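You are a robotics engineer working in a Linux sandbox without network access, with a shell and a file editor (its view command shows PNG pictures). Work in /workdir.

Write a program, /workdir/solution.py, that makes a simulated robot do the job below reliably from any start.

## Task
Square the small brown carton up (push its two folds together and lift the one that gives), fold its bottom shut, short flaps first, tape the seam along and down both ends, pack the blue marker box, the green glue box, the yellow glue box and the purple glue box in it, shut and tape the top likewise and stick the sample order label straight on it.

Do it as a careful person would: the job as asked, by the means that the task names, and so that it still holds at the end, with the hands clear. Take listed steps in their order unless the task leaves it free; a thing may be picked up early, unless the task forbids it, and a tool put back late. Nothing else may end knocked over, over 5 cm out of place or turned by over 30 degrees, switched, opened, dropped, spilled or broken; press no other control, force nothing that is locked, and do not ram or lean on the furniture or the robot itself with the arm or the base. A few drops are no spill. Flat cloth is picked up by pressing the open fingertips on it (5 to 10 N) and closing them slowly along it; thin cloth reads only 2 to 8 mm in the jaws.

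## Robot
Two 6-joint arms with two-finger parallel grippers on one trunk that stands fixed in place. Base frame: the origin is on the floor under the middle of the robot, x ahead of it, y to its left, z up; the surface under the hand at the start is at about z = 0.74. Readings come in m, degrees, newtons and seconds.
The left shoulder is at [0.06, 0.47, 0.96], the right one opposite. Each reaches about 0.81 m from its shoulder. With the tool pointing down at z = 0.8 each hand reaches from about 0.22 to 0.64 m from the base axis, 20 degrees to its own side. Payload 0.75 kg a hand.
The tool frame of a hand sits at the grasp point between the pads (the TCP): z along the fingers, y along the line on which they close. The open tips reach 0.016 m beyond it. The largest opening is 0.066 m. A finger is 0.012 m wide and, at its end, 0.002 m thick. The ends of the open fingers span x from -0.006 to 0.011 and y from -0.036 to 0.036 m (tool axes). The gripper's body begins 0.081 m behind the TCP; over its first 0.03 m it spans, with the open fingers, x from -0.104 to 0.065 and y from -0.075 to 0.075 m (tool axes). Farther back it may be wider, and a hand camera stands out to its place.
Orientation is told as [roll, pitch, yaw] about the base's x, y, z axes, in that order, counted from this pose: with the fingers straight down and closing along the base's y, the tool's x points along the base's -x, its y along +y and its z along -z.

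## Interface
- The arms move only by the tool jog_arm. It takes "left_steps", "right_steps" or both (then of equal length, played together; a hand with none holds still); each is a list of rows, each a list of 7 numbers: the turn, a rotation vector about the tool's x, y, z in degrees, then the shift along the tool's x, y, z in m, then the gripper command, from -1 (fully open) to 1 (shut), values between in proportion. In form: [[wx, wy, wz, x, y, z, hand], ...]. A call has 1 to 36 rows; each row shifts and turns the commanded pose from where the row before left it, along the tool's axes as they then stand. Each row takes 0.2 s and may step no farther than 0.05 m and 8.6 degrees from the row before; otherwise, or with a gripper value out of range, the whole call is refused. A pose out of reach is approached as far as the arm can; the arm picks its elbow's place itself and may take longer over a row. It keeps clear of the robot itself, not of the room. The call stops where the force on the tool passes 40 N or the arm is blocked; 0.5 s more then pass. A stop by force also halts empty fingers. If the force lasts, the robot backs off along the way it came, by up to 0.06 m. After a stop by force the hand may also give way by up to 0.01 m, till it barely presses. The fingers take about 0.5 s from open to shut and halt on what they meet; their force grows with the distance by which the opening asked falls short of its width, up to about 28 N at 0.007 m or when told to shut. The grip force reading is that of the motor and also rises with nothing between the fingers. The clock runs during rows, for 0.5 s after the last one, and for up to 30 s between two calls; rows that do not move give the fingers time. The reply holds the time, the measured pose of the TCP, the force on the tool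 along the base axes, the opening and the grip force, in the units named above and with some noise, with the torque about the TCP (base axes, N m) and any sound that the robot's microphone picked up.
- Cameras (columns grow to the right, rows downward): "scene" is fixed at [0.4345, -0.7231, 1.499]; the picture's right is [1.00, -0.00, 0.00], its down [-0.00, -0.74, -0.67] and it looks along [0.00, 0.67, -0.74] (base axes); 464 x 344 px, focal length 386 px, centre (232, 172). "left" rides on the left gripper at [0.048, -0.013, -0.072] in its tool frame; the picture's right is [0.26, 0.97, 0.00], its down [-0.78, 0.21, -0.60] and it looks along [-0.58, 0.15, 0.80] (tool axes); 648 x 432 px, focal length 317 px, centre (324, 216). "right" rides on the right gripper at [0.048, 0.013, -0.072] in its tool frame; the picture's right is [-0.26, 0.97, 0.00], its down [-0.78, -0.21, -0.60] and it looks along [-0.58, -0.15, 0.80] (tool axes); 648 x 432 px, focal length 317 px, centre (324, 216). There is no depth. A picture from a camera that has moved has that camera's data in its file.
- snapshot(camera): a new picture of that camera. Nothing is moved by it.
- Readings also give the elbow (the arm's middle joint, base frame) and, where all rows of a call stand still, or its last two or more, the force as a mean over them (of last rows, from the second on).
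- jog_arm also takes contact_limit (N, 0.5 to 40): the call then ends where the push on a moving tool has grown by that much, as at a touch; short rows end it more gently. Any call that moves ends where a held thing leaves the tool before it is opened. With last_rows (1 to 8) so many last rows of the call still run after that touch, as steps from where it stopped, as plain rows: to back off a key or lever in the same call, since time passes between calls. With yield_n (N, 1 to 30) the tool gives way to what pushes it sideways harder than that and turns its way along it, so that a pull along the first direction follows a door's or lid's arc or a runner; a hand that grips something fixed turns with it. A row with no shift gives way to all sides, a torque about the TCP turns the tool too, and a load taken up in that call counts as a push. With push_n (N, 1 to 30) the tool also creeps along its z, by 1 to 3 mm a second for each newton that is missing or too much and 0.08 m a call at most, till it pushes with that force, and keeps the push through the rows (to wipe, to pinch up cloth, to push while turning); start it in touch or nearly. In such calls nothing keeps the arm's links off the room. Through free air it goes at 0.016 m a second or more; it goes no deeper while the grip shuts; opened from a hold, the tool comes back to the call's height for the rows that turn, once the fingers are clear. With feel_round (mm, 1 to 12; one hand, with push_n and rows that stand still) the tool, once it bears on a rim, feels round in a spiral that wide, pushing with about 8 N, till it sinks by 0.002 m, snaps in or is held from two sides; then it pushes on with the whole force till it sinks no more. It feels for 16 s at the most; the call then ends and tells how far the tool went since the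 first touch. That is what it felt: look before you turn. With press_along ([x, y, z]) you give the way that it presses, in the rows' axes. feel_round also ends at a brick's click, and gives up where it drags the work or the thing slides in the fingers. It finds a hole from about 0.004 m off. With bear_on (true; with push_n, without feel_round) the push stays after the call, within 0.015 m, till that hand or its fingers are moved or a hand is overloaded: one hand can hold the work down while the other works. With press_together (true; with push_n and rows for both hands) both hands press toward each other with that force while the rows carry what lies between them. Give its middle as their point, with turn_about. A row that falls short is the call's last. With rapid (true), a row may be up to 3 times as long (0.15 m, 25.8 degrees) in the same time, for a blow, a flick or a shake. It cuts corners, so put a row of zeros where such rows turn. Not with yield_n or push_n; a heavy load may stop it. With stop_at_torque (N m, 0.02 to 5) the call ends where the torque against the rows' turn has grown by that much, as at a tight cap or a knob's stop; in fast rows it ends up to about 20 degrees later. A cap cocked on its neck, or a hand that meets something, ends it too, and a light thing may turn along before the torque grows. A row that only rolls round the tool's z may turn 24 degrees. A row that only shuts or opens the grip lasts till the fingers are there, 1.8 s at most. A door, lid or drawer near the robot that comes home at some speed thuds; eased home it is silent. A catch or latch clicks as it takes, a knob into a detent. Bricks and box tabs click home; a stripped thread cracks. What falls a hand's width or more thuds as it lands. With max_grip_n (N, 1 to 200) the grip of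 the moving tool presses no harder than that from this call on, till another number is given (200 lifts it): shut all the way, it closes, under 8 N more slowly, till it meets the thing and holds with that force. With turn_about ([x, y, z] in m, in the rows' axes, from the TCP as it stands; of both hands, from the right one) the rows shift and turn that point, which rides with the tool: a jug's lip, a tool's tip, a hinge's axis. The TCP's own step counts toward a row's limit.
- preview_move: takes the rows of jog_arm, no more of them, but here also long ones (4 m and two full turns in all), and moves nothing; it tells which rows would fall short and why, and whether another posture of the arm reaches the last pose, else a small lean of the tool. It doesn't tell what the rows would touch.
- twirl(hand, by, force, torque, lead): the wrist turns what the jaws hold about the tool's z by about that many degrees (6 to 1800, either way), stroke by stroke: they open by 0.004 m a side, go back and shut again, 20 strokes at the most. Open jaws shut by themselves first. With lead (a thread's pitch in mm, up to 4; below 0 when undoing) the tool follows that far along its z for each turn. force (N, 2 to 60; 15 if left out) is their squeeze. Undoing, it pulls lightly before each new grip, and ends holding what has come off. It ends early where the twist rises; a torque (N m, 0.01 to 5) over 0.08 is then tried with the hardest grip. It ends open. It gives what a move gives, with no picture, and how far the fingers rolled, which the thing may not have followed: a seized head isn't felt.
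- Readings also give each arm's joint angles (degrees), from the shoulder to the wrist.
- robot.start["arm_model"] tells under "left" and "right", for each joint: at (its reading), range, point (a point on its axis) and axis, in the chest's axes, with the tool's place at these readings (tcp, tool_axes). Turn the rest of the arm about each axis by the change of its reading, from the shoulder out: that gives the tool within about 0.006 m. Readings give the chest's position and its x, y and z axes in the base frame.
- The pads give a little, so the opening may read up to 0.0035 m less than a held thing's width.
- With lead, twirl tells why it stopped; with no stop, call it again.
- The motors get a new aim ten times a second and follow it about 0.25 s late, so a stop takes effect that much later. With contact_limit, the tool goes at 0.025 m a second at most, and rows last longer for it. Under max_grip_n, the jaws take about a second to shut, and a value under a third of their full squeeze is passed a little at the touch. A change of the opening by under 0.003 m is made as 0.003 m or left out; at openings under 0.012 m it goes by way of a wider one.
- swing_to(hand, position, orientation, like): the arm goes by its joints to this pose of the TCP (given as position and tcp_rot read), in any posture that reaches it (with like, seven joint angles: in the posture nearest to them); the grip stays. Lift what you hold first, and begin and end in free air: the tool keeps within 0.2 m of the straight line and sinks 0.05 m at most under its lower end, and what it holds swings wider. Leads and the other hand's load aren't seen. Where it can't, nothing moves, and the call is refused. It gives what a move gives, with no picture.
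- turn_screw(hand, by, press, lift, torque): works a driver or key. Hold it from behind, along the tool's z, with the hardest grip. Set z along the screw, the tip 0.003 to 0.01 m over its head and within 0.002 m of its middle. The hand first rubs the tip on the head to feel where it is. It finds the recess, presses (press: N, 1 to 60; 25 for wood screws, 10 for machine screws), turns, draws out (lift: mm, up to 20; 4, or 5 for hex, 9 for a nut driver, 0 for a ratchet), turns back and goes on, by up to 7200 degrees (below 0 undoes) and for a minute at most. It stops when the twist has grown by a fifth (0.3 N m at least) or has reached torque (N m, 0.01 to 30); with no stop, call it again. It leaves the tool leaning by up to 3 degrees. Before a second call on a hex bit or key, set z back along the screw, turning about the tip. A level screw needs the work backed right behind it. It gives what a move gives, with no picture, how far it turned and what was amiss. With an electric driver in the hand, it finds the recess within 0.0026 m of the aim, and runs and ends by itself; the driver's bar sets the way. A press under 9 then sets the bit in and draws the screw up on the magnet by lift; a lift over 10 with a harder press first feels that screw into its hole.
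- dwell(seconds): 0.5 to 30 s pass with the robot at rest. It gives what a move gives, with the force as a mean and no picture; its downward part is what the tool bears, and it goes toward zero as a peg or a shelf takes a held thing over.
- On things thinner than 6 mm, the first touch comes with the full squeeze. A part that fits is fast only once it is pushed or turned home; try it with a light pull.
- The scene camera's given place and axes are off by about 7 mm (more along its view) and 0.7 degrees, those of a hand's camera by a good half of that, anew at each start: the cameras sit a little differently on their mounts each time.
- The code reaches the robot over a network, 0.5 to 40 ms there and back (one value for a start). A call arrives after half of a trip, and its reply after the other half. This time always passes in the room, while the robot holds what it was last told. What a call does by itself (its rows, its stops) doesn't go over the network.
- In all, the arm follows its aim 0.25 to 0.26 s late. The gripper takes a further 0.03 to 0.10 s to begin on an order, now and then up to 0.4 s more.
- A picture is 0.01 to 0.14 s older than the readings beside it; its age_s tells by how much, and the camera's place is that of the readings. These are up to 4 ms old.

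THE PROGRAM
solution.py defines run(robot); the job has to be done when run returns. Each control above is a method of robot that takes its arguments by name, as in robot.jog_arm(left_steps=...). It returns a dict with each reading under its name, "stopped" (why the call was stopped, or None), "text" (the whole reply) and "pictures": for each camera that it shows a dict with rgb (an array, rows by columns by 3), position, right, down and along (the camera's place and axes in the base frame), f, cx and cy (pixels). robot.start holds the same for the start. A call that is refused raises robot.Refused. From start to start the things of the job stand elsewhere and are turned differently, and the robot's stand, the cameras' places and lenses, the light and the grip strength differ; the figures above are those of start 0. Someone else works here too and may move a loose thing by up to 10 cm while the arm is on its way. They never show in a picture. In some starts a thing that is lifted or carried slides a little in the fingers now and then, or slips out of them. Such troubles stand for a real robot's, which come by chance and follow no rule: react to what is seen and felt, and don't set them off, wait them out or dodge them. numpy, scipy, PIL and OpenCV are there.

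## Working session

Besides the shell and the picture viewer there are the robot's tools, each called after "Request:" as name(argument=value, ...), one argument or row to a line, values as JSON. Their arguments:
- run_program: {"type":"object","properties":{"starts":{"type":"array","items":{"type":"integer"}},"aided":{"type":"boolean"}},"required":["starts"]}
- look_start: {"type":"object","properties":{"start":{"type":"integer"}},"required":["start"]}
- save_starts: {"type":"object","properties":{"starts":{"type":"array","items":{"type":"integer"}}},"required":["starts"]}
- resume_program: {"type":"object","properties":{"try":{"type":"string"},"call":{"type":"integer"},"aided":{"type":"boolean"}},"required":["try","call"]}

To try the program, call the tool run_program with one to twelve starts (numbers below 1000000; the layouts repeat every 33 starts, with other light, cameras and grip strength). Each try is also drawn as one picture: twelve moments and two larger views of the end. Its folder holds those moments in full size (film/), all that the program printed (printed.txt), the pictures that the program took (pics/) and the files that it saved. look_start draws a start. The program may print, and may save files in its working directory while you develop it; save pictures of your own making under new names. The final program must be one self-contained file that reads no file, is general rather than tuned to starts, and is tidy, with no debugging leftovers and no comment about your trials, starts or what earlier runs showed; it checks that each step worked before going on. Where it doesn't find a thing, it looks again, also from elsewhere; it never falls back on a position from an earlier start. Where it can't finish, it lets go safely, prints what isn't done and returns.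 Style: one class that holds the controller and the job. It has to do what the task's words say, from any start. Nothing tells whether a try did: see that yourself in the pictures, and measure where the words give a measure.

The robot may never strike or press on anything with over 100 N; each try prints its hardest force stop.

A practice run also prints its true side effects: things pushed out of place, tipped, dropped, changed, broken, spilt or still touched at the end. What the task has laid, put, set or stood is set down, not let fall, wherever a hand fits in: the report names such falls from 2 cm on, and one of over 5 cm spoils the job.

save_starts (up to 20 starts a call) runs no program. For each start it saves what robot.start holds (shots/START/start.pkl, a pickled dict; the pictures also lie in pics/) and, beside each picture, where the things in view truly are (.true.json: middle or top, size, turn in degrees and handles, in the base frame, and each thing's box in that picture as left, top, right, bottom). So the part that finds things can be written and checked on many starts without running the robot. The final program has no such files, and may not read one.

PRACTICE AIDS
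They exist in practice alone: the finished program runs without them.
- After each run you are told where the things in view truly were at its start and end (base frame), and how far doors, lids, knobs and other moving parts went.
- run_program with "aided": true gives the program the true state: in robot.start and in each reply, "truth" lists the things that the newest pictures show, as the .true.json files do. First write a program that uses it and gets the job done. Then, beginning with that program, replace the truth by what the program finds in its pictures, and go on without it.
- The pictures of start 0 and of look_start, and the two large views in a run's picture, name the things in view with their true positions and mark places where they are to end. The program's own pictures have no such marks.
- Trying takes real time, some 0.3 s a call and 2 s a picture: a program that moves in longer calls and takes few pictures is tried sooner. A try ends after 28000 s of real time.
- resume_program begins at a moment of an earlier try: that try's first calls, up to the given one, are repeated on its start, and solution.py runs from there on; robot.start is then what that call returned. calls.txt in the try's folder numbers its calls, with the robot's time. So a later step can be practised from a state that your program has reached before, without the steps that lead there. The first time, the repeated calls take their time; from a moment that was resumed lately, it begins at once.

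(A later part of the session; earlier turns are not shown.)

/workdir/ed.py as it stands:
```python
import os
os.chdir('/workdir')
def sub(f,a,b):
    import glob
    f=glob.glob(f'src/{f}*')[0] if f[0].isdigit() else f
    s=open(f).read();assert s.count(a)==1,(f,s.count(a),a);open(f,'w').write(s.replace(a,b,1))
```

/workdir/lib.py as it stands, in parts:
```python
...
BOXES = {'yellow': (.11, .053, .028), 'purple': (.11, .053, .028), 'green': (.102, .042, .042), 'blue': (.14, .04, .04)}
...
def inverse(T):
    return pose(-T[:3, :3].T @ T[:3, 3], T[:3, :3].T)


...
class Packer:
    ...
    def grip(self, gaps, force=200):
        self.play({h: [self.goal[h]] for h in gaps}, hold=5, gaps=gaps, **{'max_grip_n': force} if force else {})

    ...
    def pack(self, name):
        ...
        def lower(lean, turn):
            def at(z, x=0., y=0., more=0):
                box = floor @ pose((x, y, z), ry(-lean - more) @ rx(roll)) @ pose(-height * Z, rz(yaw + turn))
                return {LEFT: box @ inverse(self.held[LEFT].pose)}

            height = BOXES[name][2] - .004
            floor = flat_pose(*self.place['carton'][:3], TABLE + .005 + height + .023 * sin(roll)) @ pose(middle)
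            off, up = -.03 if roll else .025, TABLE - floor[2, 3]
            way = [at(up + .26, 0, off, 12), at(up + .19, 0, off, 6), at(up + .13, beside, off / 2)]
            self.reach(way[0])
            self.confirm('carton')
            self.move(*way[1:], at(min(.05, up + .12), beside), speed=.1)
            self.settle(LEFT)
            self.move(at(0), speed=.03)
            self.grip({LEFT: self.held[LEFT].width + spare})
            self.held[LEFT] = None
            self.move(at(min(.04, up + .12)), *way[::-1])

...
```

```bash
cd /workdir && cat src/50_carton.py
```

```text
    # ---- The carton

    def rim(self):
        """The middle of the upper end of the standing carton."""
        return carton_pose(self.stance, self.place['carton']) @ pose(HEIGHT / 2 * Z)

    def foresee(self, stance, figures, long=0., short=0.):
        """Note how the carton should stand after a motion."""
        self.stance = stance
        self.note('carton', [*figures[:3], 2 if stance == 'flat' else 90, long, short, long, short])
        if self.rehearsal and self.nearness('carton', ['table'] + ['stand'] * (stance == 'flat')) < .004 + .006 * self.wary:
            raise Trouble('the carton would touch something')

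    def drag(self, goal):
        """Slide the flat carton under the fingertips of both hands."""
        def slide(across, tilt):
            def at(figures, z):
                points = {h: carry(flat_pose(*figures), (-.15 * SIDE[h], across, .011 + z)) for h in HANDS}
                return {h: tips(p, pointing(unit((p - SHOULDER[h]) * [1, 1, 0]), tilt)) for h, p in points.items()}

            self.gap = {h: .004 for h in HANDS}
            self.reach(at(self.place['carton'][:3], .06))
            self.confirm('carton')
            way = np.linspace(self.place['carton'][:3], goal, 4)
            self.move(at(way[0], .001), speed=.06)
            self.press({h: -7 * Z for h in HANDS})
            self.move(*(at(figures, .001) for figures in way[1:]), speed=.04, turn=10)
            self.move(at(goal, .06), pushes={h: 0 * Z for h in HANDS})
            for figures in way[2:]:
                self.foresee('flat', figures)

        self.perform(slide, product((-.04, 0, .04), (0, 9)), touching=['carton'])
        self.watch('carton')

    def site(self, best, *steps):
        """A place for the standing carton, as near as can be to the best one, at which these steps can be done."""
        def workable(figures, wary):
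            self.wary = wary
            self.foresee(self.stance, figures, *self.place['carton'][4:6])
            for step in steps:
                step()

        best = np.maximum(best, (self.table[0, 0] + .045, -1, -90))
        places = best + np.array(list(product((0, .015, .03), np.arange(-3, 5) * .015, (0, 5, -5, 10))))
        places = sorted(places, key=lambda f: norm((f - best) * [1, 1, .003]))[:50]
        return next((f for wary in (1, .4, 0) for f in places if self.feasible(workable, f, wary)), best)

    def slide(self, goal):
        """Slide the standing carton to a goal between the open fingers of both hands."""
        def action(*tilts):
            def at(figures, out=0., up=0.):
                T = flat_pose(*figures, self.rim()[2, 3] - .03 + up)
                return {h: T @ corner(SIDE[h] * (.0883 + out) * Y, pointing(-SIDE[h] * Y, tilt)) for h, tilt in zip(HANDS, tilts)}

            start, self.gap = self.place['carton'], {h: OPEN for h in HANDS}
            self.reach(at(start[:3], .045, .03))
            self.confirm('carton')
            self.move(at(start[:3], .02), at(start[:3]), speed=.05)
            self.press({h: -6 * SIDE[h] * self.rim()[:3, 1] for h in HANDS})
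            self.move(*(at(figures) for figures in np.linspace(start[:3], goal, 4)[1:]), speed=.04, turn=10)
            self.press({h: 0 * Z for h in HANDS})
            self.move(at(goal, .02), at(goal, .045, .03), speed=.05)
            self.foresee(self.stance, goal, *start[4:6])

        self.perform(action, product((78, 68, 58), repeat=2), touching=['carton'])
        self.watch('carton')

    def handily(self, best, step):
        """Do a step on the standing carton. If it stands badly for that, free the hands and slide it first."""
        if not self.feasible(step):
            self.free_hands()
            self.slide(self.site(best, step))
        step()

    def feel_table(self):
        """Lower both hands in small steps till they sink no more."""
        hands = () if self.rehearsal else HANDS
        for _ in range(7):
            if hands:
                before = {h: self.tool(h)[2, 3] for h in hands}
                self.shift({h: -.002 * Z for h in hands})
                hands = [h for h in hands if before[h] - self.tool(h)[2, 3] > .0004]

    def square(self):
        """Push the folds together, lift the right one, and bend the walls beyond square so that they stay there."""
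        def left(out, z=0.):
            return {LEFT: T @ tips(np.array([-.2425 - out, 0, floor[LEFT] + z + .0015]), pointing(X, 45) @ rz(turn))}

        def right(radius, angle, tilt, z=0., pivot=0.):
            return {RIGHT: T @ corner((pivot, 0, floor[RIGHT] + BOARD + z) + radius * ry(-angle) @ X, pointing(-X, tilt))}

        def top(angle, z=0.):
            return {LEFT: T @ tips((-.18, 0, BOARD + z) + WIDTH * ry(-angle) @ X, pointing(X, 0) @ rz(turn))}

        def span():
            return norm(carry(self.tool(LEFT), TIP * Z) - carry(self.tool(RIGHT), (-.006, 0, TIP)))

        def action(late, way):
            nonlocal turn
            turn, self.gap = way, {LEFT: 0, RIGHT: OPEN}
            self.reach({**left(.032, .07), **right(.164, shear, early, .07)})
            self.confirm('carton')
            low = {**left(.032), **right(.164, 2, early)}
            self.move({h: shifted(low[h], .004 * Z) for h in HANDS}, speed=.06)
            self.feel_table()
            floor.update({h: 0 if self.rehearsal else (self.tool(h) - low[h])[2, 3] + .0005 for h in HANDS})
            self.move({**left(.032, .002), **right(.164, shear, early)}, speed=.04)
            self.move(left(.025, .002), speed=.03)
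            floor[LEFT] -= (self.tool(LEFT) - self.target(LEFT))[2, 3]
            self.move(left(.019, .0007), left(-.002, .0007), speed=.03)
            if shear < 12:
                shut = span()
                for angle, radius in (4.5, .394), (8, .39), (11, .385), (12, .376):
                    self.move(right(radius, angle, early + 2, pivot=-.241), speed=.04)
                    if span() < shut - .005:
                        break
                else:
                    self.move(right(.4, 7, early, pivot=-.241), right(.165, 6, early), right(.19, 4, early), left(.015, .01), speed=.04)
                    self.expect(False, 'the carton does not open')
            self.move(*(right(.16, angle, np.interp(angle, [35, 95], [30, late])) for angle in range(35, 96, 10) if angle > shear), speed=.05)
            self.move(right(.157, 97, late), speed=.03)
            self.move({**left(.03, .01), **right(.157, 99, late)}, left(.1, .08), left(.12, .2), top(98, .04), speed=.1)
            self.move(top(98), speed=.05)
            self.press({LEFT: -15 * Z})
            self.move({**top(107), **right(.165, 106, late)}, speed=.05)
            self.shift({RIGHT: .06 * T[:3, 0] + .08 * Z})
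            self.move(top(118), top(129, -.002), speed=.05, pushes={LEFT: -5 * Z})
            self.call('dwell', seconds=4)
            self.move(top(120), top(110), top(100), top(90), top(90, .05), speed=.08, pushes={LEFT: 0 * Z})
            self.foresee('lying', [*carry(T, -LENGTH / 2 * X)[:2], heading(T)])

        shear, turn, floor = self.place['carton'][3], 0, {h: 0. for h in HANDS}
        T = flat_pose(*self.place['carton'][:3]) @ pose(((LENGTH - WIDTH * cos(shear)) / 2 + .018) * X)
        early = (33, 37, 30)[self.tries % 3]
        if shear < 78:
            if self.stance == 'flat' and not self.rehearsal and not self.feasible(self.square):
                self.make_room()
                return self.square()
            self.perform(action, product((28, 38, 48), (90, -90)), touching=['carton', 'table'])
            self.watch('carton')
        return self.expect(self.place['carton'][3] > 78, 'the carton is not square')

    def upend(self):
        """Take the carton by its short bottom flaps and stand it on its top flaps."""
        def action(up, lean, *end):
            def at(angle, lift=0., back=0.):
                start, share = self.place['carton'], angle / 90
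                p = (1 - share) * carry(carton_pose('lying', start), .117 * Z)[:2] + share * np.array(end)
                T = flat_pose(*p, (1 - share) * start[2] - 90 * share, TABLE + .254 * sin(angle) + .0883 * cos(angle) + lift)
                R = pointing(Y, 90 - lean)
                return {h: T @ pose(R=rx(-angle)) @ pose((-.1215 * SIDE[h], 0, up) - back * R[:, 2], R) for h in HANDS}

            self.gap = {h: .04 for h in HANDS}
            self.reach(at(0, back=.07))
            self.confirm('carton')
            self.move(at(0, back=.04))
            self.settle(*HANDS)
            self.move(at(0), speed=.06)
            self.grip({h: 0 for h in HANDS})
            self.move(*(at(angle, .02) for angle in range(0, 91, 15)), speed=.1)
            self.move(at(90), speed=.04)
            self.grip({h: .03 for h in HANDS})
            self.shift({h: .04 * Z - .03 * X for h in HANDS})
            self.foresee('upended', [*end, -90])

        grasps = (0, 27), (0, 32), (.025, 27), (.05, 20), (.04, 27)
        ends = [x for x in (.385, .365, .345, .325) if x > min(.38, self.table[0, 0] + .07)]
        if self.stance != 'upended':
            self.square()
            self.perform(action, [(*grasp, x, 0) for grasp in grasps for x in ends], touching=['carton'])
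            self.watch('carton')
        self.expect(self.stance == 'upended', 'the carton does not stand')

    def crease(self):
        """Fold both short flaps in, pinch them against their walls, and take the carton by them to where it can be shut."""
        def action(*leans):
            def at(x, z, gap=OPEN):
                mark = {}
                for hand, lean in zip(HANDS, leans):
                    point = np.array([SIDE[hand] * (x - .1215 - gap / 2), lean / 400 - .02, z - BOARD])
                    mark[hand] = self.rim() @ tips(point, pointing(Y, lean * np.interp(x, [-.05, .04], [2, 1])))
                return mark

            self.gap = {h: OPEN for h in HANDS}
            self.reach(at(-.05, .06))
            self.confirm('carton')
            self.move(*(at(.055 * sin(a) - .004 * cos(a), .055 * cos(a) + .004 * sin(a)) for a in (-15, 0, 20, 40, 60, 80, 95)),
                      at(.05, -.022), speed=.06)
            self.insist(at(.005, -.022, .008), gaps={h: 0 for h in HANDS}, speed=.02, max_grip_n=200)
            self.call('dwell', seconds=3)
            pinched.update({h: self.opening(h) for h in HANDS})
            start, marks = self.place['carton'], []
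            for figures in np.linspace(start[:3], goal, 5):
                self.foresee(self.stance, figures, start[4], 100)
                marks.append(at(.005, -.012 if self.stance == 'upended' else -.02, .008))
            self.move(*marks, at(.005, -.02, .008), speed=.08)
            self.insist(at(.052, -.022), gaps={h: OPEN for h in HANDS}, speed=.03)
            self.move(at(.052, .02), at(-.03, .03))

        pinched, goal = {}, SEALING if self.rehearsal else self.site(SEALING, self.fold, self.tape)
        self.perform(action, product((0, 10), (18, 22)), touching=['carton'])
        self.watch('carton')
        self.expect(max(pinched.values()) < .026, 'something is in the way of a short flap')

    def insist(self, mark, **options):
        """A move in which the fingers may lose their touch with the work."""
        for _ in range(4):
            try:
                return self.move(mark, **options)
            except Trouble as trouble:
                if 'left the tool' not in str(trouble):
                    raise
        raise Trouble('the fingers keep losing their hold')

    def fold(self):
        """Fold both long flaps in at once, and hold them down till their creases have taken it."""
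        def action(most):
            def at(a, z=0.):
                p = rx(a) @ (0, .002, .062) + (0, .0865, z + .002)
                tilt = np.interp(a, [0, 70], [20, most])
                return {h: self.rim() @ corner(p * (1, SIDE[h], 1), pointing(-SIDE[h] * Y, tilt)) for h in HANDS}

            first, self.gap = min(self.place['carton'][[4, 6]].min(), 0) - 18, {h: OPEN for h in HANDS}
            self.reach(at(first, .05))
            self.confirm('carton')
            self.move(at(first))
            self.move(*(at(a) for a in np.linspace(first, 92, 9)[1:]), speed=.05)
            self.call('dwell', seconds=4)
            self.move(at(75), at(50), at(30), at(30, .04), speed=.08)
            self.foresee(self.stance, self.place['carton'], 52, 100)

        self.perform(action, [(48,), (44,), (40,)], touching=['carton'])
        self.watch('carton')
        self.expect(self.place['carton'][[4, 6]].min() > 35, 'the long flaps do not stay in')

    def turn_over(self):
        """Clamp the carton by its long walls. The right hand rolls it over, with the left fingertips for a pivot."""
        def action(share):
            def at(angle, lift=0., out=0.):
                z = max(.106 * cos(angle), -.0845 * cos(angle)) + .1233 * abs(sin(angle)) + lift
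                T = flat_pose(*(start + angle / 180 * (goal - start)), TABLE + z)
                down, dip = ry(angle) @ -Z, np.interp(angle, [0, 60, 120, 180], [7, 0, 0, -9])
                return {LEFT: T @ tips((.0883 + out) * Y, pointing(-Y, 81)),
                        RIGHT: T @ tips(-(.0883 + out) * Y, frame(Y * cos(dip) + down * sin(dip), -down) @ rz(12))}

            start, across, self.gap = self.place['carton'][:3], self.rim()[:3, 1], {LEFT: 0, RIGHT: OPEN}
            goal = start + share * (np.maximum(FILLING, (self.table[0, 0] + .045, -1, -90)) - start)
            self.reach(at(0, .04, .035))
            self.confirm('carton')
            self.move(at(0, 0, .02), at(0, 0, .006))
            self.settle(*HANDS)
            self.move(at(0), speed=.03)
            self.press({h: -14 * SIDE[h] * across for h in HANDS})
            self.move(at(0, .02), speed=.04)
            self.move(*(at(angle, .02) for angle in range(15, 181, 15)), speed=.08, turn=25)
            self.move(at(180, -.001), speed=.03)
            self.press({h: 0 * Z for h in HANDS})
            self.move(at(180, 0, .015), at(180, .04, .035), speed=.05)
            self.foresee('upright', goal)

        if self.stance != 'upright':
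            self.perform(action, [(1,), (.5,), (0,)], touching=['carton'])
            self.watch('carton')

    def flare(self):
        """Bend the top flaps outward, so that there is room for the hand between them."""
        def action(side, half, flap, turns):
            def at(a, up=0., back=0.):
                return {h: self.rim() @ tips(SIDE[h] * side * (half + flap * sin(a) + .031 - back) + (flap * cos(a) - .018 + up) * Z, R)
                        for h, R in zip(HANDS, turns)}

            self.gap = {h: OPEN for h in HANDS}
            self.reach(at(0, .04, .015))
            self.confirm('carton')
            self.move(at(0, 0, .015))
            self.move(at(0), at(12), at(25), at(38), speed=.05)
            self.call('dwell', seconds=3)
            self.move(at(15), at(15, .04))

        self.perform(partial(action, Y, .0865, LONG_FLAP), [([pointing(-X, -t)] * 2,) for t in (10, 18)], touching=['carton'])
        self.foresee('upright', self.place['carton'], -19)
        self.perform(partial(action, -X, .1215, SHORT_FLAP), [([pointing(-Y, 0), pointing(Y, t)],) for t in (25, 32, 39)],
                     touching=['carton'])
        self.foresee('upright', self.place['carton'], -19, -19)
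        self.watch('carton')
```

```bash
cd /workdir && cat src/06_solid.py src/08_vision.py
```

```text
# ---- Solids


def cuboid(T, size, centre=(0, 0, 0)):
    return carry(T, CUBE * size + centre)


def block(low, high):
    return np.where(CUBE < 0, low, high)


def beads(corners, spacing=.03):
    """Points that fill a cuboid."""
    edges = corners[[4, 2, 1]] - corners[0]
    return corners[0] + np.array(list(product(*(np.linspace(0, 1, int(n) + 2) for n in norm(edges) / spacing)))) @ edges


def distance(points, cuboids):
    """From each point to the nearest of the cuboids."""
    cuboids = np.asarray(cuboids)
    edges = cuboids[:, [4, 2, 1]] - cuboids[:, :1]
    axes, middles = unit(edges), cuboids.mean(1)[:, None]
    out = np.abs(points @ axes.reshape(-1, 3).T - np.sum(axes * middles, -1).ravel()) - norm(edges).ravel() / 2
    return norm(np.maximum(out, 0).reshape(*points.shape[:-1], -1, 3)).min(-1)


def spheres(arm, q, gap=OPEN, held=np.zeros((0, 3))):
    """Centres and radii of spheres that fill what the hand holds, the hand and, as the last eight, the arm."""
    T, _, origins = chain(arm, q)
    shoulder, elbow, wrist = (origins[..., k, None, :] for k in (1, 2, 3))
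    share = np.array([[.0], [.25], [.5], [.72]])
    own = np.vstack([held, HAND_SPHERES[:, :3] + HAND_SPHERES[:, 4:] * gap / 2 * Y])
    return (np.concatenate([carry(T, own), shoulder + share * (elbow - shoulder), elbow + share * (wrist - elbow)], -2),
            np.r_[np.zeros(len(held)), HAND_SPHERES[:, 3], [.045] * 4, [.035] * 4])


def between(a, b):
    """The least distance between two sets of spheres."""
    squares = norm(a[0])[..., None] ** 2 + norm(b[0])[..., None, :] ** 2 - 2 * a[0] @ b[0].swapaxes(-1, -2)
    return (np.sqrt(np.abs(squares)) - a[1][:, None] - b[1]).min((-1, -2))


def disc(T, radius, thickness, centre):
    return [cuboid(T @ pose(centre, rz(a)), (2 * radius, 2 * radius * np.tan(np.pi / 16), thickness))
            for a in np.arange(0, 180, 22.5)]


# ---- The shapes of the things: for each colour, the corners of some cuboids. Their figures begin with x, y and yaw.


def resting(name, figures):
    return flat_pose(*figures, {'gun': TABLE + .029, 'label': FEEDER_TOP}.get(name, TABLE))


def posed_shape(name, T):
    if name == 'gun':
        leader = [cuboid(T @ pose((.109, -.012, 0), rz(-60)), (.1, .002, .048)), cuboid(T, (.02, .02, .048), ROLLER)]
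        return {'orange': disc(T, .0545, .048, (.039, .0075, 0)) + leader,
                'blue': [cuboid(T, (.118, .024, .03), (-.094, -.017, 0))] + disc(T, .037, .001, (.039, .0075, .025))}
    if name == 'label':
        return {'white': [cuboid(T, LABEL)]}
    return {name: [cuboid(T, BOXES[name], BOXES[name][2] / 2 * Z)]}


def resting_shape(name, figures):
    return posed_shape(name, resting(name, figures))


def gun_grasp(slant, turn=0.):
    return pose([-.055, -.017, -.003], rz(turn) @ pointing(-X, -slant))


def label_grasp(turn, dip, yaw, x=0., z=0.):
    return pose((x, 0, z), ry(dip) @ rz(yaw)) @ tips(np.zeros(3), frame(X, -turn * Y))


def gun_solids(T):
    return [cuboid(T, (.13, .024, .03), (-.088, -.017, 0)), cuboid(T, (.104, .104, .058), (.039, .0075, 0)),
            cuboid(T @ pose((.117, -.035, 0), rz(-15)), (.074, .04, .058))]


def leaflet_solids(points):
    """The leaflet leans back by 35 degrees behind the work. It is placed by the points that were seen on it."""
    x, y, z = points[(np.abs(points - (.8, 0, .91)) < (.25, .6, .08)).all(1)].T
    if len(x) < 20:
        return [block([.62, -.4, 0], [2, .4, 1.02])]
    foot = x - (z - TABLE) * sin(35) / cos(35)
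    line = least_squares(lambda c: c[0] + c[1] * y - foot, [np.median(foot), 0], loss='cauchy', f_scale=.005)
    middle = np.percentile(y[np.abs(line.fun) <= np.median(np.abs(line.fun))], [1, 99]).mean()
    return [cuboid(flat_pose(line.x @ [1, middle], middle, -atan(line.x[1], 1)) @ pose(R=ry(35)), (.03, .5, .34), (.01, 0, .17))]


def carton_pose(stance, figures):
    """The middle of the carton's tube, with x along its length and z toward the end that is to be shut."""
    x, y, yaw, shear = figures[:4]
    if stance in ('flat', 'lying'):
        return flat_pose(x, y, yaw, TABLE + BOARD + WIDTH / 2 * sin(shear) + .003 * cos(shear) ** 2) @ pose(R=rx(90))
    return flat_pose(x, y, yaw, TABLE + HEIGHT / 2 + (LONG_FLAP if stance == 'upended' else BOARD / 2))


def carton_shape(stance, figures):
    """After the angle between its walls come those of the flaps at -y, +x, +y and -x, counted inward."""
    T, side = carton_pose(stance, figures), WIDTH * rz(figures[3]) @ X
    corners, parts = [a * LENGTH * X + b * side for a, b in ((-.5, -.5), (.5, -.5), (.5, .5), (-.5, .5))], []
    for k, angle in enumerate(figures[4:]):
        a, b = corners[k], corners[(k + 1) % 4]
        wall = T @ pose((a + b) / 2, frame(Z, b - a))
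        flap, hinge = (SHORT_FLAP, HEIGHT / 2 - BOARD) if k % 2 else (LONG_FLAP, HEIGHT / 2)
        below = 0 if stance == 'upright' else flap + hinge - HEIGHT / 2
        parts += [cuboid(wall, (norm(b - a) + BOARD, BOARD, HEIGHT + below), (0, -BOARD / 2, -below / 2)),
                  cuboid(wall @ pose((0, -BOARD / 2, hinge), rx(-angle)), (norm(b - a) - BOARD, BOARD, flap), flap / 2 * Z)]
    return {'brown': parts + [cuboid(T, (LENGTH, WIDTH, BOARD), -HEIGHT / 2 * Z)] * (stance == 'upright')}


# ---- Finding shapes in pictures


def white_balance(views):
    """The colour of the brightest of the pale pixels that are not burnt out."""
    pixels = np.vstack([view.rgb[::2, ::2].reshape(-1, 3) for view in views]).astype(float)
    pale = pixels[(pixels.max(1) < 230) & (pixels.min(1) > .72 * pixels.max(1))]
    pale = pale[np.argsort(-pale.min(1))[:len(pixels) // 50]]
    return np.median(pale / pale.mean(1, keepdims=True), axis=0) if len(pale) > 100 else np.ones(3)


def odds(view, colour):
    """A map that is 1 where the picture has the colour, -1 where it has another and 0 where it is grey."""
    def over(value, least, width):
        return np.clip((value - least) / width + .5, 0, 1)

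    if colour not in view.odds:
        rgb = cv2.GaussianBlur((view.rgb / 255 / view.white).astype(np.float32), (0, 0), .6)
        hue, saturation, value = cv2.split(cv2.cvtColor(rgb, cv2.COLOR_RGB2HSV))
        saturation = saturation * value / (value + .03)
        if colour == 'white':
            view.odds[colour] = 2 * over(-saturation, -.14, .06) * over(value, .55, .2) - 1
        else:
            low, high, least = COLOURS[colour]
            has = over(hue, low, 5) * over(-hue, -high, 5) * over(saturation, least, .1)
            if colour == 'blue':
                has = has * over(saturation * (hue - 180) / 60, .245, .06)
            known = np.maximum(over(saturation, .14, .06), over(value, .65, .1) * (colour == 'brown'))
            view.odds[colour] = has - (1 - has) * known
    return view.odds[colour]


def project(view, points):
    """Column, row and depth."""
    p = carry(inverse(view.pose), points)
    depth = np.maximum(p[..., 2:], .015)
    return np.concatenate([p[..., :2] / depth * view.f + view.centre, depth], -1)


def sample(image, pixels):
    return cv2.remap(image, pixels[..., :2].astype(np.float32), None, cv2.INTER_LINEAR)


def level(z):
    return np.dstack([GRID, np.full(GRID.shape[:2], z)])


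def overhead(views, colour, z):
    """The odds of a colour on a level plane, as the views that look down on it have them."""
    points, total, weight = level(z), 0., .3
    for view in views:
        seen = sample(odds(view, colour), project(view, points)) * np.clip(unit(view.pose[:3, 3] - points)[..., 2], 0, 1) ** 3
        total, weight = total + seen, weight + np.abs(seen)
    return total / weight


def search(views, shape, figures, allowed, count):
    """Some likely figures, with different yaws, of a shape that may be anywhere on the allowed part of the grid."""
    def score(yaw):
        total = 0
        for colour, parts in shape(np.r_[0, 0, yaw, figures[3:]]).items():
            size = int(np.abs(np.array(parts)[..., :2]).max() / CELL) + 5
            inside = np.zeros((2 * size + 1,) * 2, np.uint8)
            for corners in [np.vstack(parts)] if colour == 'brown' else parts:
                cv2.fillConvexPoly(inside, cv2.convexHull(np.int32(corners[:, 1::-1] / CELL + size + .5)), 1)
            rim = cv2.dilate(inside, np.ones((7, 7))) - inside
            total = total + cv2.filter2D(maps[colour], -1, inside / inside.sum() - rim / rim.sum())
        return np.where(allowed, total, -9)

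    maps = {colour: overhead(views, colour, np.mean(parts, axis=(0, 1))[2]) for colour, parts in shape(figures).items()}
    yaws = figures[2] + np.arange(-90, 90, 10)
    scores = np.array([score(yaw) for yaw in yaws])
    for _ in range(count):
        k, i, j = np.unravel_index(scores.argmax(), scores.shape)
        scores[np.abs(yaws - yaws[k]) < 25] = -9
        yield np.r_[GRID[i, j], yaws[k], figures[3:]]


def outline(pixels, size):
    """Points on the outline of projected cuboids, as weights on their corners, and its outward normals there."""
    flat, mask, pieces = pixels.reshape(-1, 3)[:, :2], np.zeros(size, np.uint8), []
    for k, corners in enumerate(np.clip(pixels[..., :2], -3e4, 3e4)):
        a = cv2.convexHull(corners.astype(np.float32), returnPoints=False).ravel()
        cv2.fillConvexPoly(mask, np.int32(corners[a] * 16), 255, shift=4)
        pieces.append(np.c_[a, np.roll(a, -1)] + 8 * k)
    a, b = np.vstack(pieces).T
    counts = np.minimum(norm(flat[b] - flat[a]) / 5 + .7, 200).astype(int)
    share = (np.arange(counts.sum()) - np.repeat(np.cumsum(counts) - counts, counts) + .5) / np.repeat(counts, counts)
    a, b = np.repeat(a, counts), np.repeat(b, counts)
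    weights = np.eye(len(flat))[a] * (1 - share[:, None]) + np.eye(len(flat))[b] * share[:, None]
    points, normals = weights @ flat, unit(flat[b] - flat[a])[:, ::-1] * [1, -1]
    keep = ((points > 3) & (points < np.array(size[::-1]) - 4)).all(1)
    keep[keep] = mask[tuple(np.int32(points[keep] + 2 * normals[keep] + .5).T[::-1])] == 0
    return weights[keep], normals[keep]


def fit(views, shape, figures, spread, reach=.03):
    """Figures under which a shape's outline lies on the edges of its colours, the share of it that does, and how much."""
    prior, figures, steps = figures, np.array(figures, float), np.arange(-13, 14)
    for reach in np.r_[np.geomspace(reach, .005, 7), .005, .005]:
        shapes = [shape(figures + e) for e in np.vstack([0 * figures, np.diag(spread) / 100])]
        H, g = np.eye(len(figures)), (prior - figures) / spread
        right = wrong = 0
        for view, colour in product(views, shapes[0]):
            pixels = project(view, np.array([s[colour] for s in shapes]))
            weights, normals = outline(pixels[0], view.rgb.shape[:2])
            if not len(weights):
                continue
            pixels = weights @ pixels.reshape(len(shapes), -1, 3)
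            points, scale = pixels[0, :, :2], 1 / (weights @ (view.f / project(view, np.vstack(shapes[0][colour]))[:, 2]))
            pitch = np.maximum(1, reach / scale / 10)
            profile = sample(odds(view, colour), points[:, None] + (pitch[:, None] * steps)[..., None] * normals[:, None])
            windows = np.lib.stride_tricks.sliding_window_view(profile, 7, axis=1)
            inner, outer = windows[..., :3].mean(-1), -windows[..., 4:].mean(-1)
            best = np.arange(len(points)), (np.minimum(np.minimum(inner, outer), .8) - .02 * np.abs(steps[3:-3])).argmax(1)
            miss = (steps[3:-3][best[1]] + windows[best][:, 2:5].sum(1) / 2) * pitch * scale
            edge, noise = np.minimum(inner, outer)[best] > .4, .0007 + scale
            weight = edge / (noise ** 2 + reach ** 2 / 16 + miss ** 2) / 6
            J = np.sum((pixels[1:, :, :2] - points) * normals, -1) * scale * 100
            H, g = H + J * weight @ J.T, g + J @ (weight * miss)
            on = edge & (np.abs(miss) < .001 + 1.5 * noise)
            right, wrong = right + on.sum(), wrong + np.sum(~on & ((inner[:, 8] < -.5) | (outer[:, 12] < -.5)))
        figures = figures + np.linalg.solve(H, g) * spread
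    return SimpleNamespace(figures=figures, share=right / (right + wrong + 1), count=right, wrong=wrong,
                           doubt=np.sqrt(np.diag(np.linalg.inv(H))) * spread)


def levelling(views, things):
    """The small motion of the whole picture of the room that puts things, given as shape and figures, on the table."""
    def raised(shape, f):
        return {colour: np.array(parts) + f[3] * Z for colour, parts in shape(f[:3]).items()}

    fits = [fit(views, partial(raised, shape), np.r_[figures, 0], np.array([.05, .05, 20, .01]), .015) for shape, figures in things]
    x, y, _, z = np.array([f.figures for f in fits]).T
    doubt = np.array([.0008 + f.doubt[3] for f in fits])
    height, along, across = np.linalg.lstsq(np.vstack([np.c_[np.ones(len(x)), x - .45, y] / doubt[:, None], np.diag([0, 200, 100])]),
                                            np.r_[z / doubt, 0, 0, 0], rcond=None)[0]
    return turned(pose(-height * Z), np.degrees([-across, along, 0]), np.array([.45, 0, TABLE]))


def correction(view, shapes):
    """The small motion of a camera that brings known shapes into their places in its picture."""
    def moved(f):
        T = view.pose @ inverse(screw(f)) @ inverse(view.pose)
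        return {colour: carry(T, parts) for shape in shapes for colour, parts in shape.items()}

    return screw(fit([view], moved, np.zeros(6), np.array([.007, .007, .012, .7, .7, .7]), .025).figures)


def table_top(views):
    """A block over that part of the table which holds the things."""
    seen = overhead(views, 'table', TABLE) > .2
    x, y = GRID[:, 0, 0], GRID[0, :, 1]
    near = x[np.argmax(seen[:, np.abs(y + .02) < .57].mean(1) > .2)]
    across = y[seen[(x > near) & (x < .7)].mean(0) > .25]
    return block([near, across.min(initial=-.5), 0], [.8, across.max(initial=.4), 1])
```

```bash
cd /workdir && python3 - <<'E'
from ed import *
sub('40', """                return {LEFT: box @ inverse(self.held[LEFT].pose)}

            height = BOXES[name][2] - .004
""", """                return {LEFT: box @ inverse(held.pose)}

            held, height = self.held[LEFT], BOXES[name][2] - .004
""")
sub('40', "self.grip({LEFT: self.held[LEFT].width + spare})", "self.grip({LEFT: held.width + spare})")
E
cat mk.py; cat cl.py; cat rs.py; ls runs 2>/dev/null | tail; ls
```

```text
"""mk.py final | lib | dev [from=RUN:STEP] [last=K] [v=K,K] [ex=FILE] [film=0] [keep=1]"""
import sys,pickle,base64,glob
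src=''.join(open(f).read() for f in sorted(glob.glob('/workdir/src/[0-8]*.py')))
if sys.argv[1]=='final':
    open('/workdir/solution.py','w').write(src+open('/workdir/src/99_run.py').read());sys.exit()
open('/workdir/lib.py','w').write(src)
if sys.argv[1]=='lib': sys.exit()
o=dict(a.split('=') for a in sys.argv[2:]);st=None;first=0
if 'from' in o:
    r,k=o['from'].split(':');first=int(k);d=glob.glob(f'/workdir/runs/{r}*' if '_' not in r else f'/workdir/runs/{r}')[0]
    e=pickle.load(open(d+'/log.pkl','rb'))['states'][first];st=base64.b64encode(pickle.dumps(e));print('resume',d,'call',e[0])
open('/workdir/solution.py','w').write(src+open('/workdir/dev.py').read()+f"STATE={st!r}\nFIRST,LAST,VERBOSE,FILM,KEEP={first},{o.get('last',99)},[{o.get('v','')}],{o.get('film',1)},{o.get('keep',0)}\nTRIES={o.get('tries',3)};LENIENT={o.get('lenient',0)}\n"+(open(o['ex']).read() if 'ex' in o else ''))
"""cl.py RUN a-b [x y yaw]: calls with finger positions in a frame"""
import sys,glob,pickle,lib
from lib import *
def I(v): return '('+','.join('%4d'%round(x) for x in v)+')'
def F(v): return '('+','.join('%6.1f'%x for x in v)+')'
d=glob.glob(f'runs/{sys.argv[1]}*')[0];L=pickle.load(open(d+'/log.pkl','rb'));a,b=map(int,sys.argv[2].split('-'))
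c=Packer.__new__(Packer);vars(c).update(pickle.loads(L['states'][max(L['states'])][1]))
V={v['n']:v for v in L['views']};T=pose()
for n,name,rep,goal in L['calls']:
    if n in V and 'carton' in V[n]['place'] and n<=b:
        f=V[n]['place']['carton'];T=flat_pose(*f[:3])@pose((LENGTH - WIDTH * cos(f[3])) / 2 * X*(V[n]['stance'] in('flat','lying')))
    if not a<=n<=b or name=='snapshot': continue
    c.reply=rep;c.goal=goal;W=inverse(T);o=f'{n} {name[:5]}'
    for h,p in (LEFT,(0,0,TIP)),(RIGHT,(-.006,0,TIP)):
        o+=f' {h[0]}{F(carry(W@c.tool(h),p)*1e3)} goal{I(carry(W@c.target(h),p)*1e3)} F{I(W[:3,:3]@rep[h+"_ft_force"])}'
    print(o,'STOP' if rep.get('stopped') else '')
"""rs.py [RUN…]: what went wrong in the latest (or given) runs"""
import sys,glob,re
R=sys.argv[1:] or [sorted(glob.glob('runs/[0-9]*'))[-1][5:8]]
for d in sorted(sum((glob.glob(f'runs/{r}*') for r in R),[])):
    print('##',d[5:]);head=None;L=open(d+'/out.txt').read().split('\n');do=''
    for i,l in enumerate(L):
        if l.startswith('=='): head=l;do='';continue
        if l.startswith('  do'): do=l
        m=re.search(r'err\((-?\d+),(-?\d+),(-?\d+)',l)
        bad=l.startswith(('Trying','Not done','time','The carton','  label','  inside','ERR')) or 'NOT' in l or 'Error' in l or l.startswith('STOP') and not L[i+1].startswith('Trying') or (m and max(abs(int(x)) for x in m.groups())>7)
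        if l.startswith('  inside') and 'b(' not in l: bad=False
        if bad:
            if head and not l.startswith(('time','The','  label','  inside')): print(head);head=None
            print(re.sub(r'Trying to [^:]*:','  !',l)[:125],do[4:60] if l.startswith('Trying') else '')
087_start69
087_start70
088_start66
088_start68
088_start69
089_start68
090_start101
090_start103
090_start104
090_start106
an1.py
an2.py
an3.py
an4.py
an5.py
an6.py
an7.py
an8.py
an9.py
b.sh
ba.py
cl.py
crop.py
ctl0.py
dev.py
dry.py
ed.py
ex
film.py
go.sh
kin.py
layouts.pkl
lib.py
lst.py
mk.py
mont.py
o.sh
old
ov.py
pics
rs.py
runs
sh.sh
shots
solution.py
src
start0
sv.py
svl.py
t_b.py
t_c4.py
t_c5.py
t_c6.py
t_cal.py
t_cal2.py
t_cal3.py
t_col.py
t_design.py
t_f.py
t_g.py
t_g2.py
t_g3.py
t_in.py
t_k.py
t_k2.py
t_l.py
t_li.py
t_m.py
t_p.py
t_q.py
t_r.py
t_s.py
t_v.py
t_w.py
t_wb.py
t_wb2.py
t_x.py
t_y.py
t_z.py
top.py
v
vt.py
```

```bash
cd /workdir && python3 rs.py 090 | head -80
```

```text
## 090_start101
== 1 make room n39 t45
  ! stopped in row 6 (left hand): the held thing left the tool; the commanded pose is now the measured one  land [0.44, 0.56, 0] [0]
== 2 square the carton up n94 t206
  ! stopped in row 5 (left hand): the force on the tool passed its limit at 48 N (the readings are fro  action [28, -90] [0, 0]
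  ! stopped in row 5 (left hand): the force on the tool passed its limit at 47 N (the readings are fro  action [28, -90] [0, 0]
== 4 fold the short bottom flaps n206 t407
  see 219 carton NOT (370,-50,-20,90,2,100,2,100) moved(0,0,0) err(-1,-6,-2) 0.69 227 0.69 228 upended 11 
== 6 tape the bottom n238 t469
  see 281 carton NOT (368,-44,-17,90,90,100,90,100) moved(0,0,0) err(-1,-5,1) 0.71 129 0.34 71 upended 11 
== 8 turn the carton over n294 t580
  see 311 carton NOT (380,25,-25,90,0,0,0,0) moved(0,0,0) err(-2,-6,0) 0.69 187 0.35 88 upright 11 
== 10 pack the yellow box n337 t669
AttributeError: 'NoneType' object has no attribute 'pose' 
time 669.2 calls 338 
## 090_start103
== 0 look over the table n0 t0
  see 37 gun NOT 0.53 369 0.49 313 flat 4 
  ! the gun is not to be seen 
== 4 fold the short bottom flaps n190 t318
  see 203 carton NOT (370,-50,-20,90,1,100,1,100) moved(0,0,0) err(-3,-4,-2) 0.70 229 0.59 191 upended 11 
== 5 fold the long bottom flaps n209 t354
  ! the carton is not where it was  action [48] [0, 0]
== 8 turn the carton over n291 t509
  see 311 carton NOT (380,25,-25,90,0,0,0,0) moved(0,0,0) err(-1,-3,3) 0.72 201 0.31 76 upright 11 
== 9 spread the top flaps n317 t565
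  see 335 carton NOT (379,27,-27,90,-19,-19,-19,-19) moved(0,0,0) err(-1,-2,0) 0.71 200 0.71 201 upright 11 
== 10 pack the yellow box n341 t610
AttributeError: 'NoneType' object has no attribute 'pose' 
time 610.5 calls 342 
## 090_start104
== 10 pack the yellow box n249 t496
AttributeError: 'NoneType' object has no attribute 'pose' 
time 496.0 calls 250 
## 090_start106
== 4 fold the short bottom flaps n136 t252
  see 149 carton NOT (370,-50,-20,90,1,100,1,100) moved(0,0,0) err(-3,-1,-2) 0.69 235 0.68 235 upended 11 
== 5 fold the long bottom flaps n155 t288
  see 166 carton NOT (372,-46,-18,90,52,100,52,100) moved(0,0,0) err(0,4,0) 0.72 251 0.70 275 upended 11 
== 6 tape the bottom n172 t319
  ! the carton is not where it was  stroke [] [0, 0]
  see 193 carton NOT (371,-47,-17,87,53,100,81,95) moved(0,0,0) err(-1,3,1) 0.47 181 0.21 35 upended 11 
  see 197 carton NOT (371,-47,-17,87,53,100,81,95) moved(0,0,0) err(-1,3,1) 0.46 344 0.17 91 upended 11 
  see 201 carton NOT (371,-47,-17,87,53,100,81,95) moved(0,0,0) err(-1,3,1) 0.43 434 0.20 41 upended 11 
  ! the carton is not to be seen  stroke [] [0, 0]
  see 212 carton NOT (371,-47,-17,87,53,100,81,95) moved(0,0,0) err(-1,3,1) 0.52 179 0.14 33 upended 11 
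  see 216 carton NOT (371,-47,-17,87,53,100,81,95) moved(0,0,0) err(-1,3,1) 0.46 327 0.19 96 upended 11 
  see 220 carton NOT (371,-47,-17,87,53,100,81,95) moved(0,0,0) err(-1,3,1) 0.42 424 0.13 96 upended 11 
  ! the carton is not to be seen  stroke [] [0, 0]
  see 231 carton NOT (371,-47,-17,87,53,100,81,95) moved(0,0,0) err(-1,3,1) 0.52 181 0.13 31 upended 11 
  see 235 carton NOT (371,-47,-17,87,53,100,81,95) moved(0,0,0) err(-1,3,1) 0.45 325 0.19 83 upended 11 
  see 239 carton NOT (371,-47,-17,87,53,100,81,95) moved(0,0,0) err(-1,3,1) 0.41 403 0.14 98 upended 11 
  ! the carton is not to be seen  stroke [] [0, 0]
Not done: tape the bottom; put the gun down; turn the carton over; spread the top flaps; pack the yellow box; pack the purple 
time 496.4 calls 256 
```

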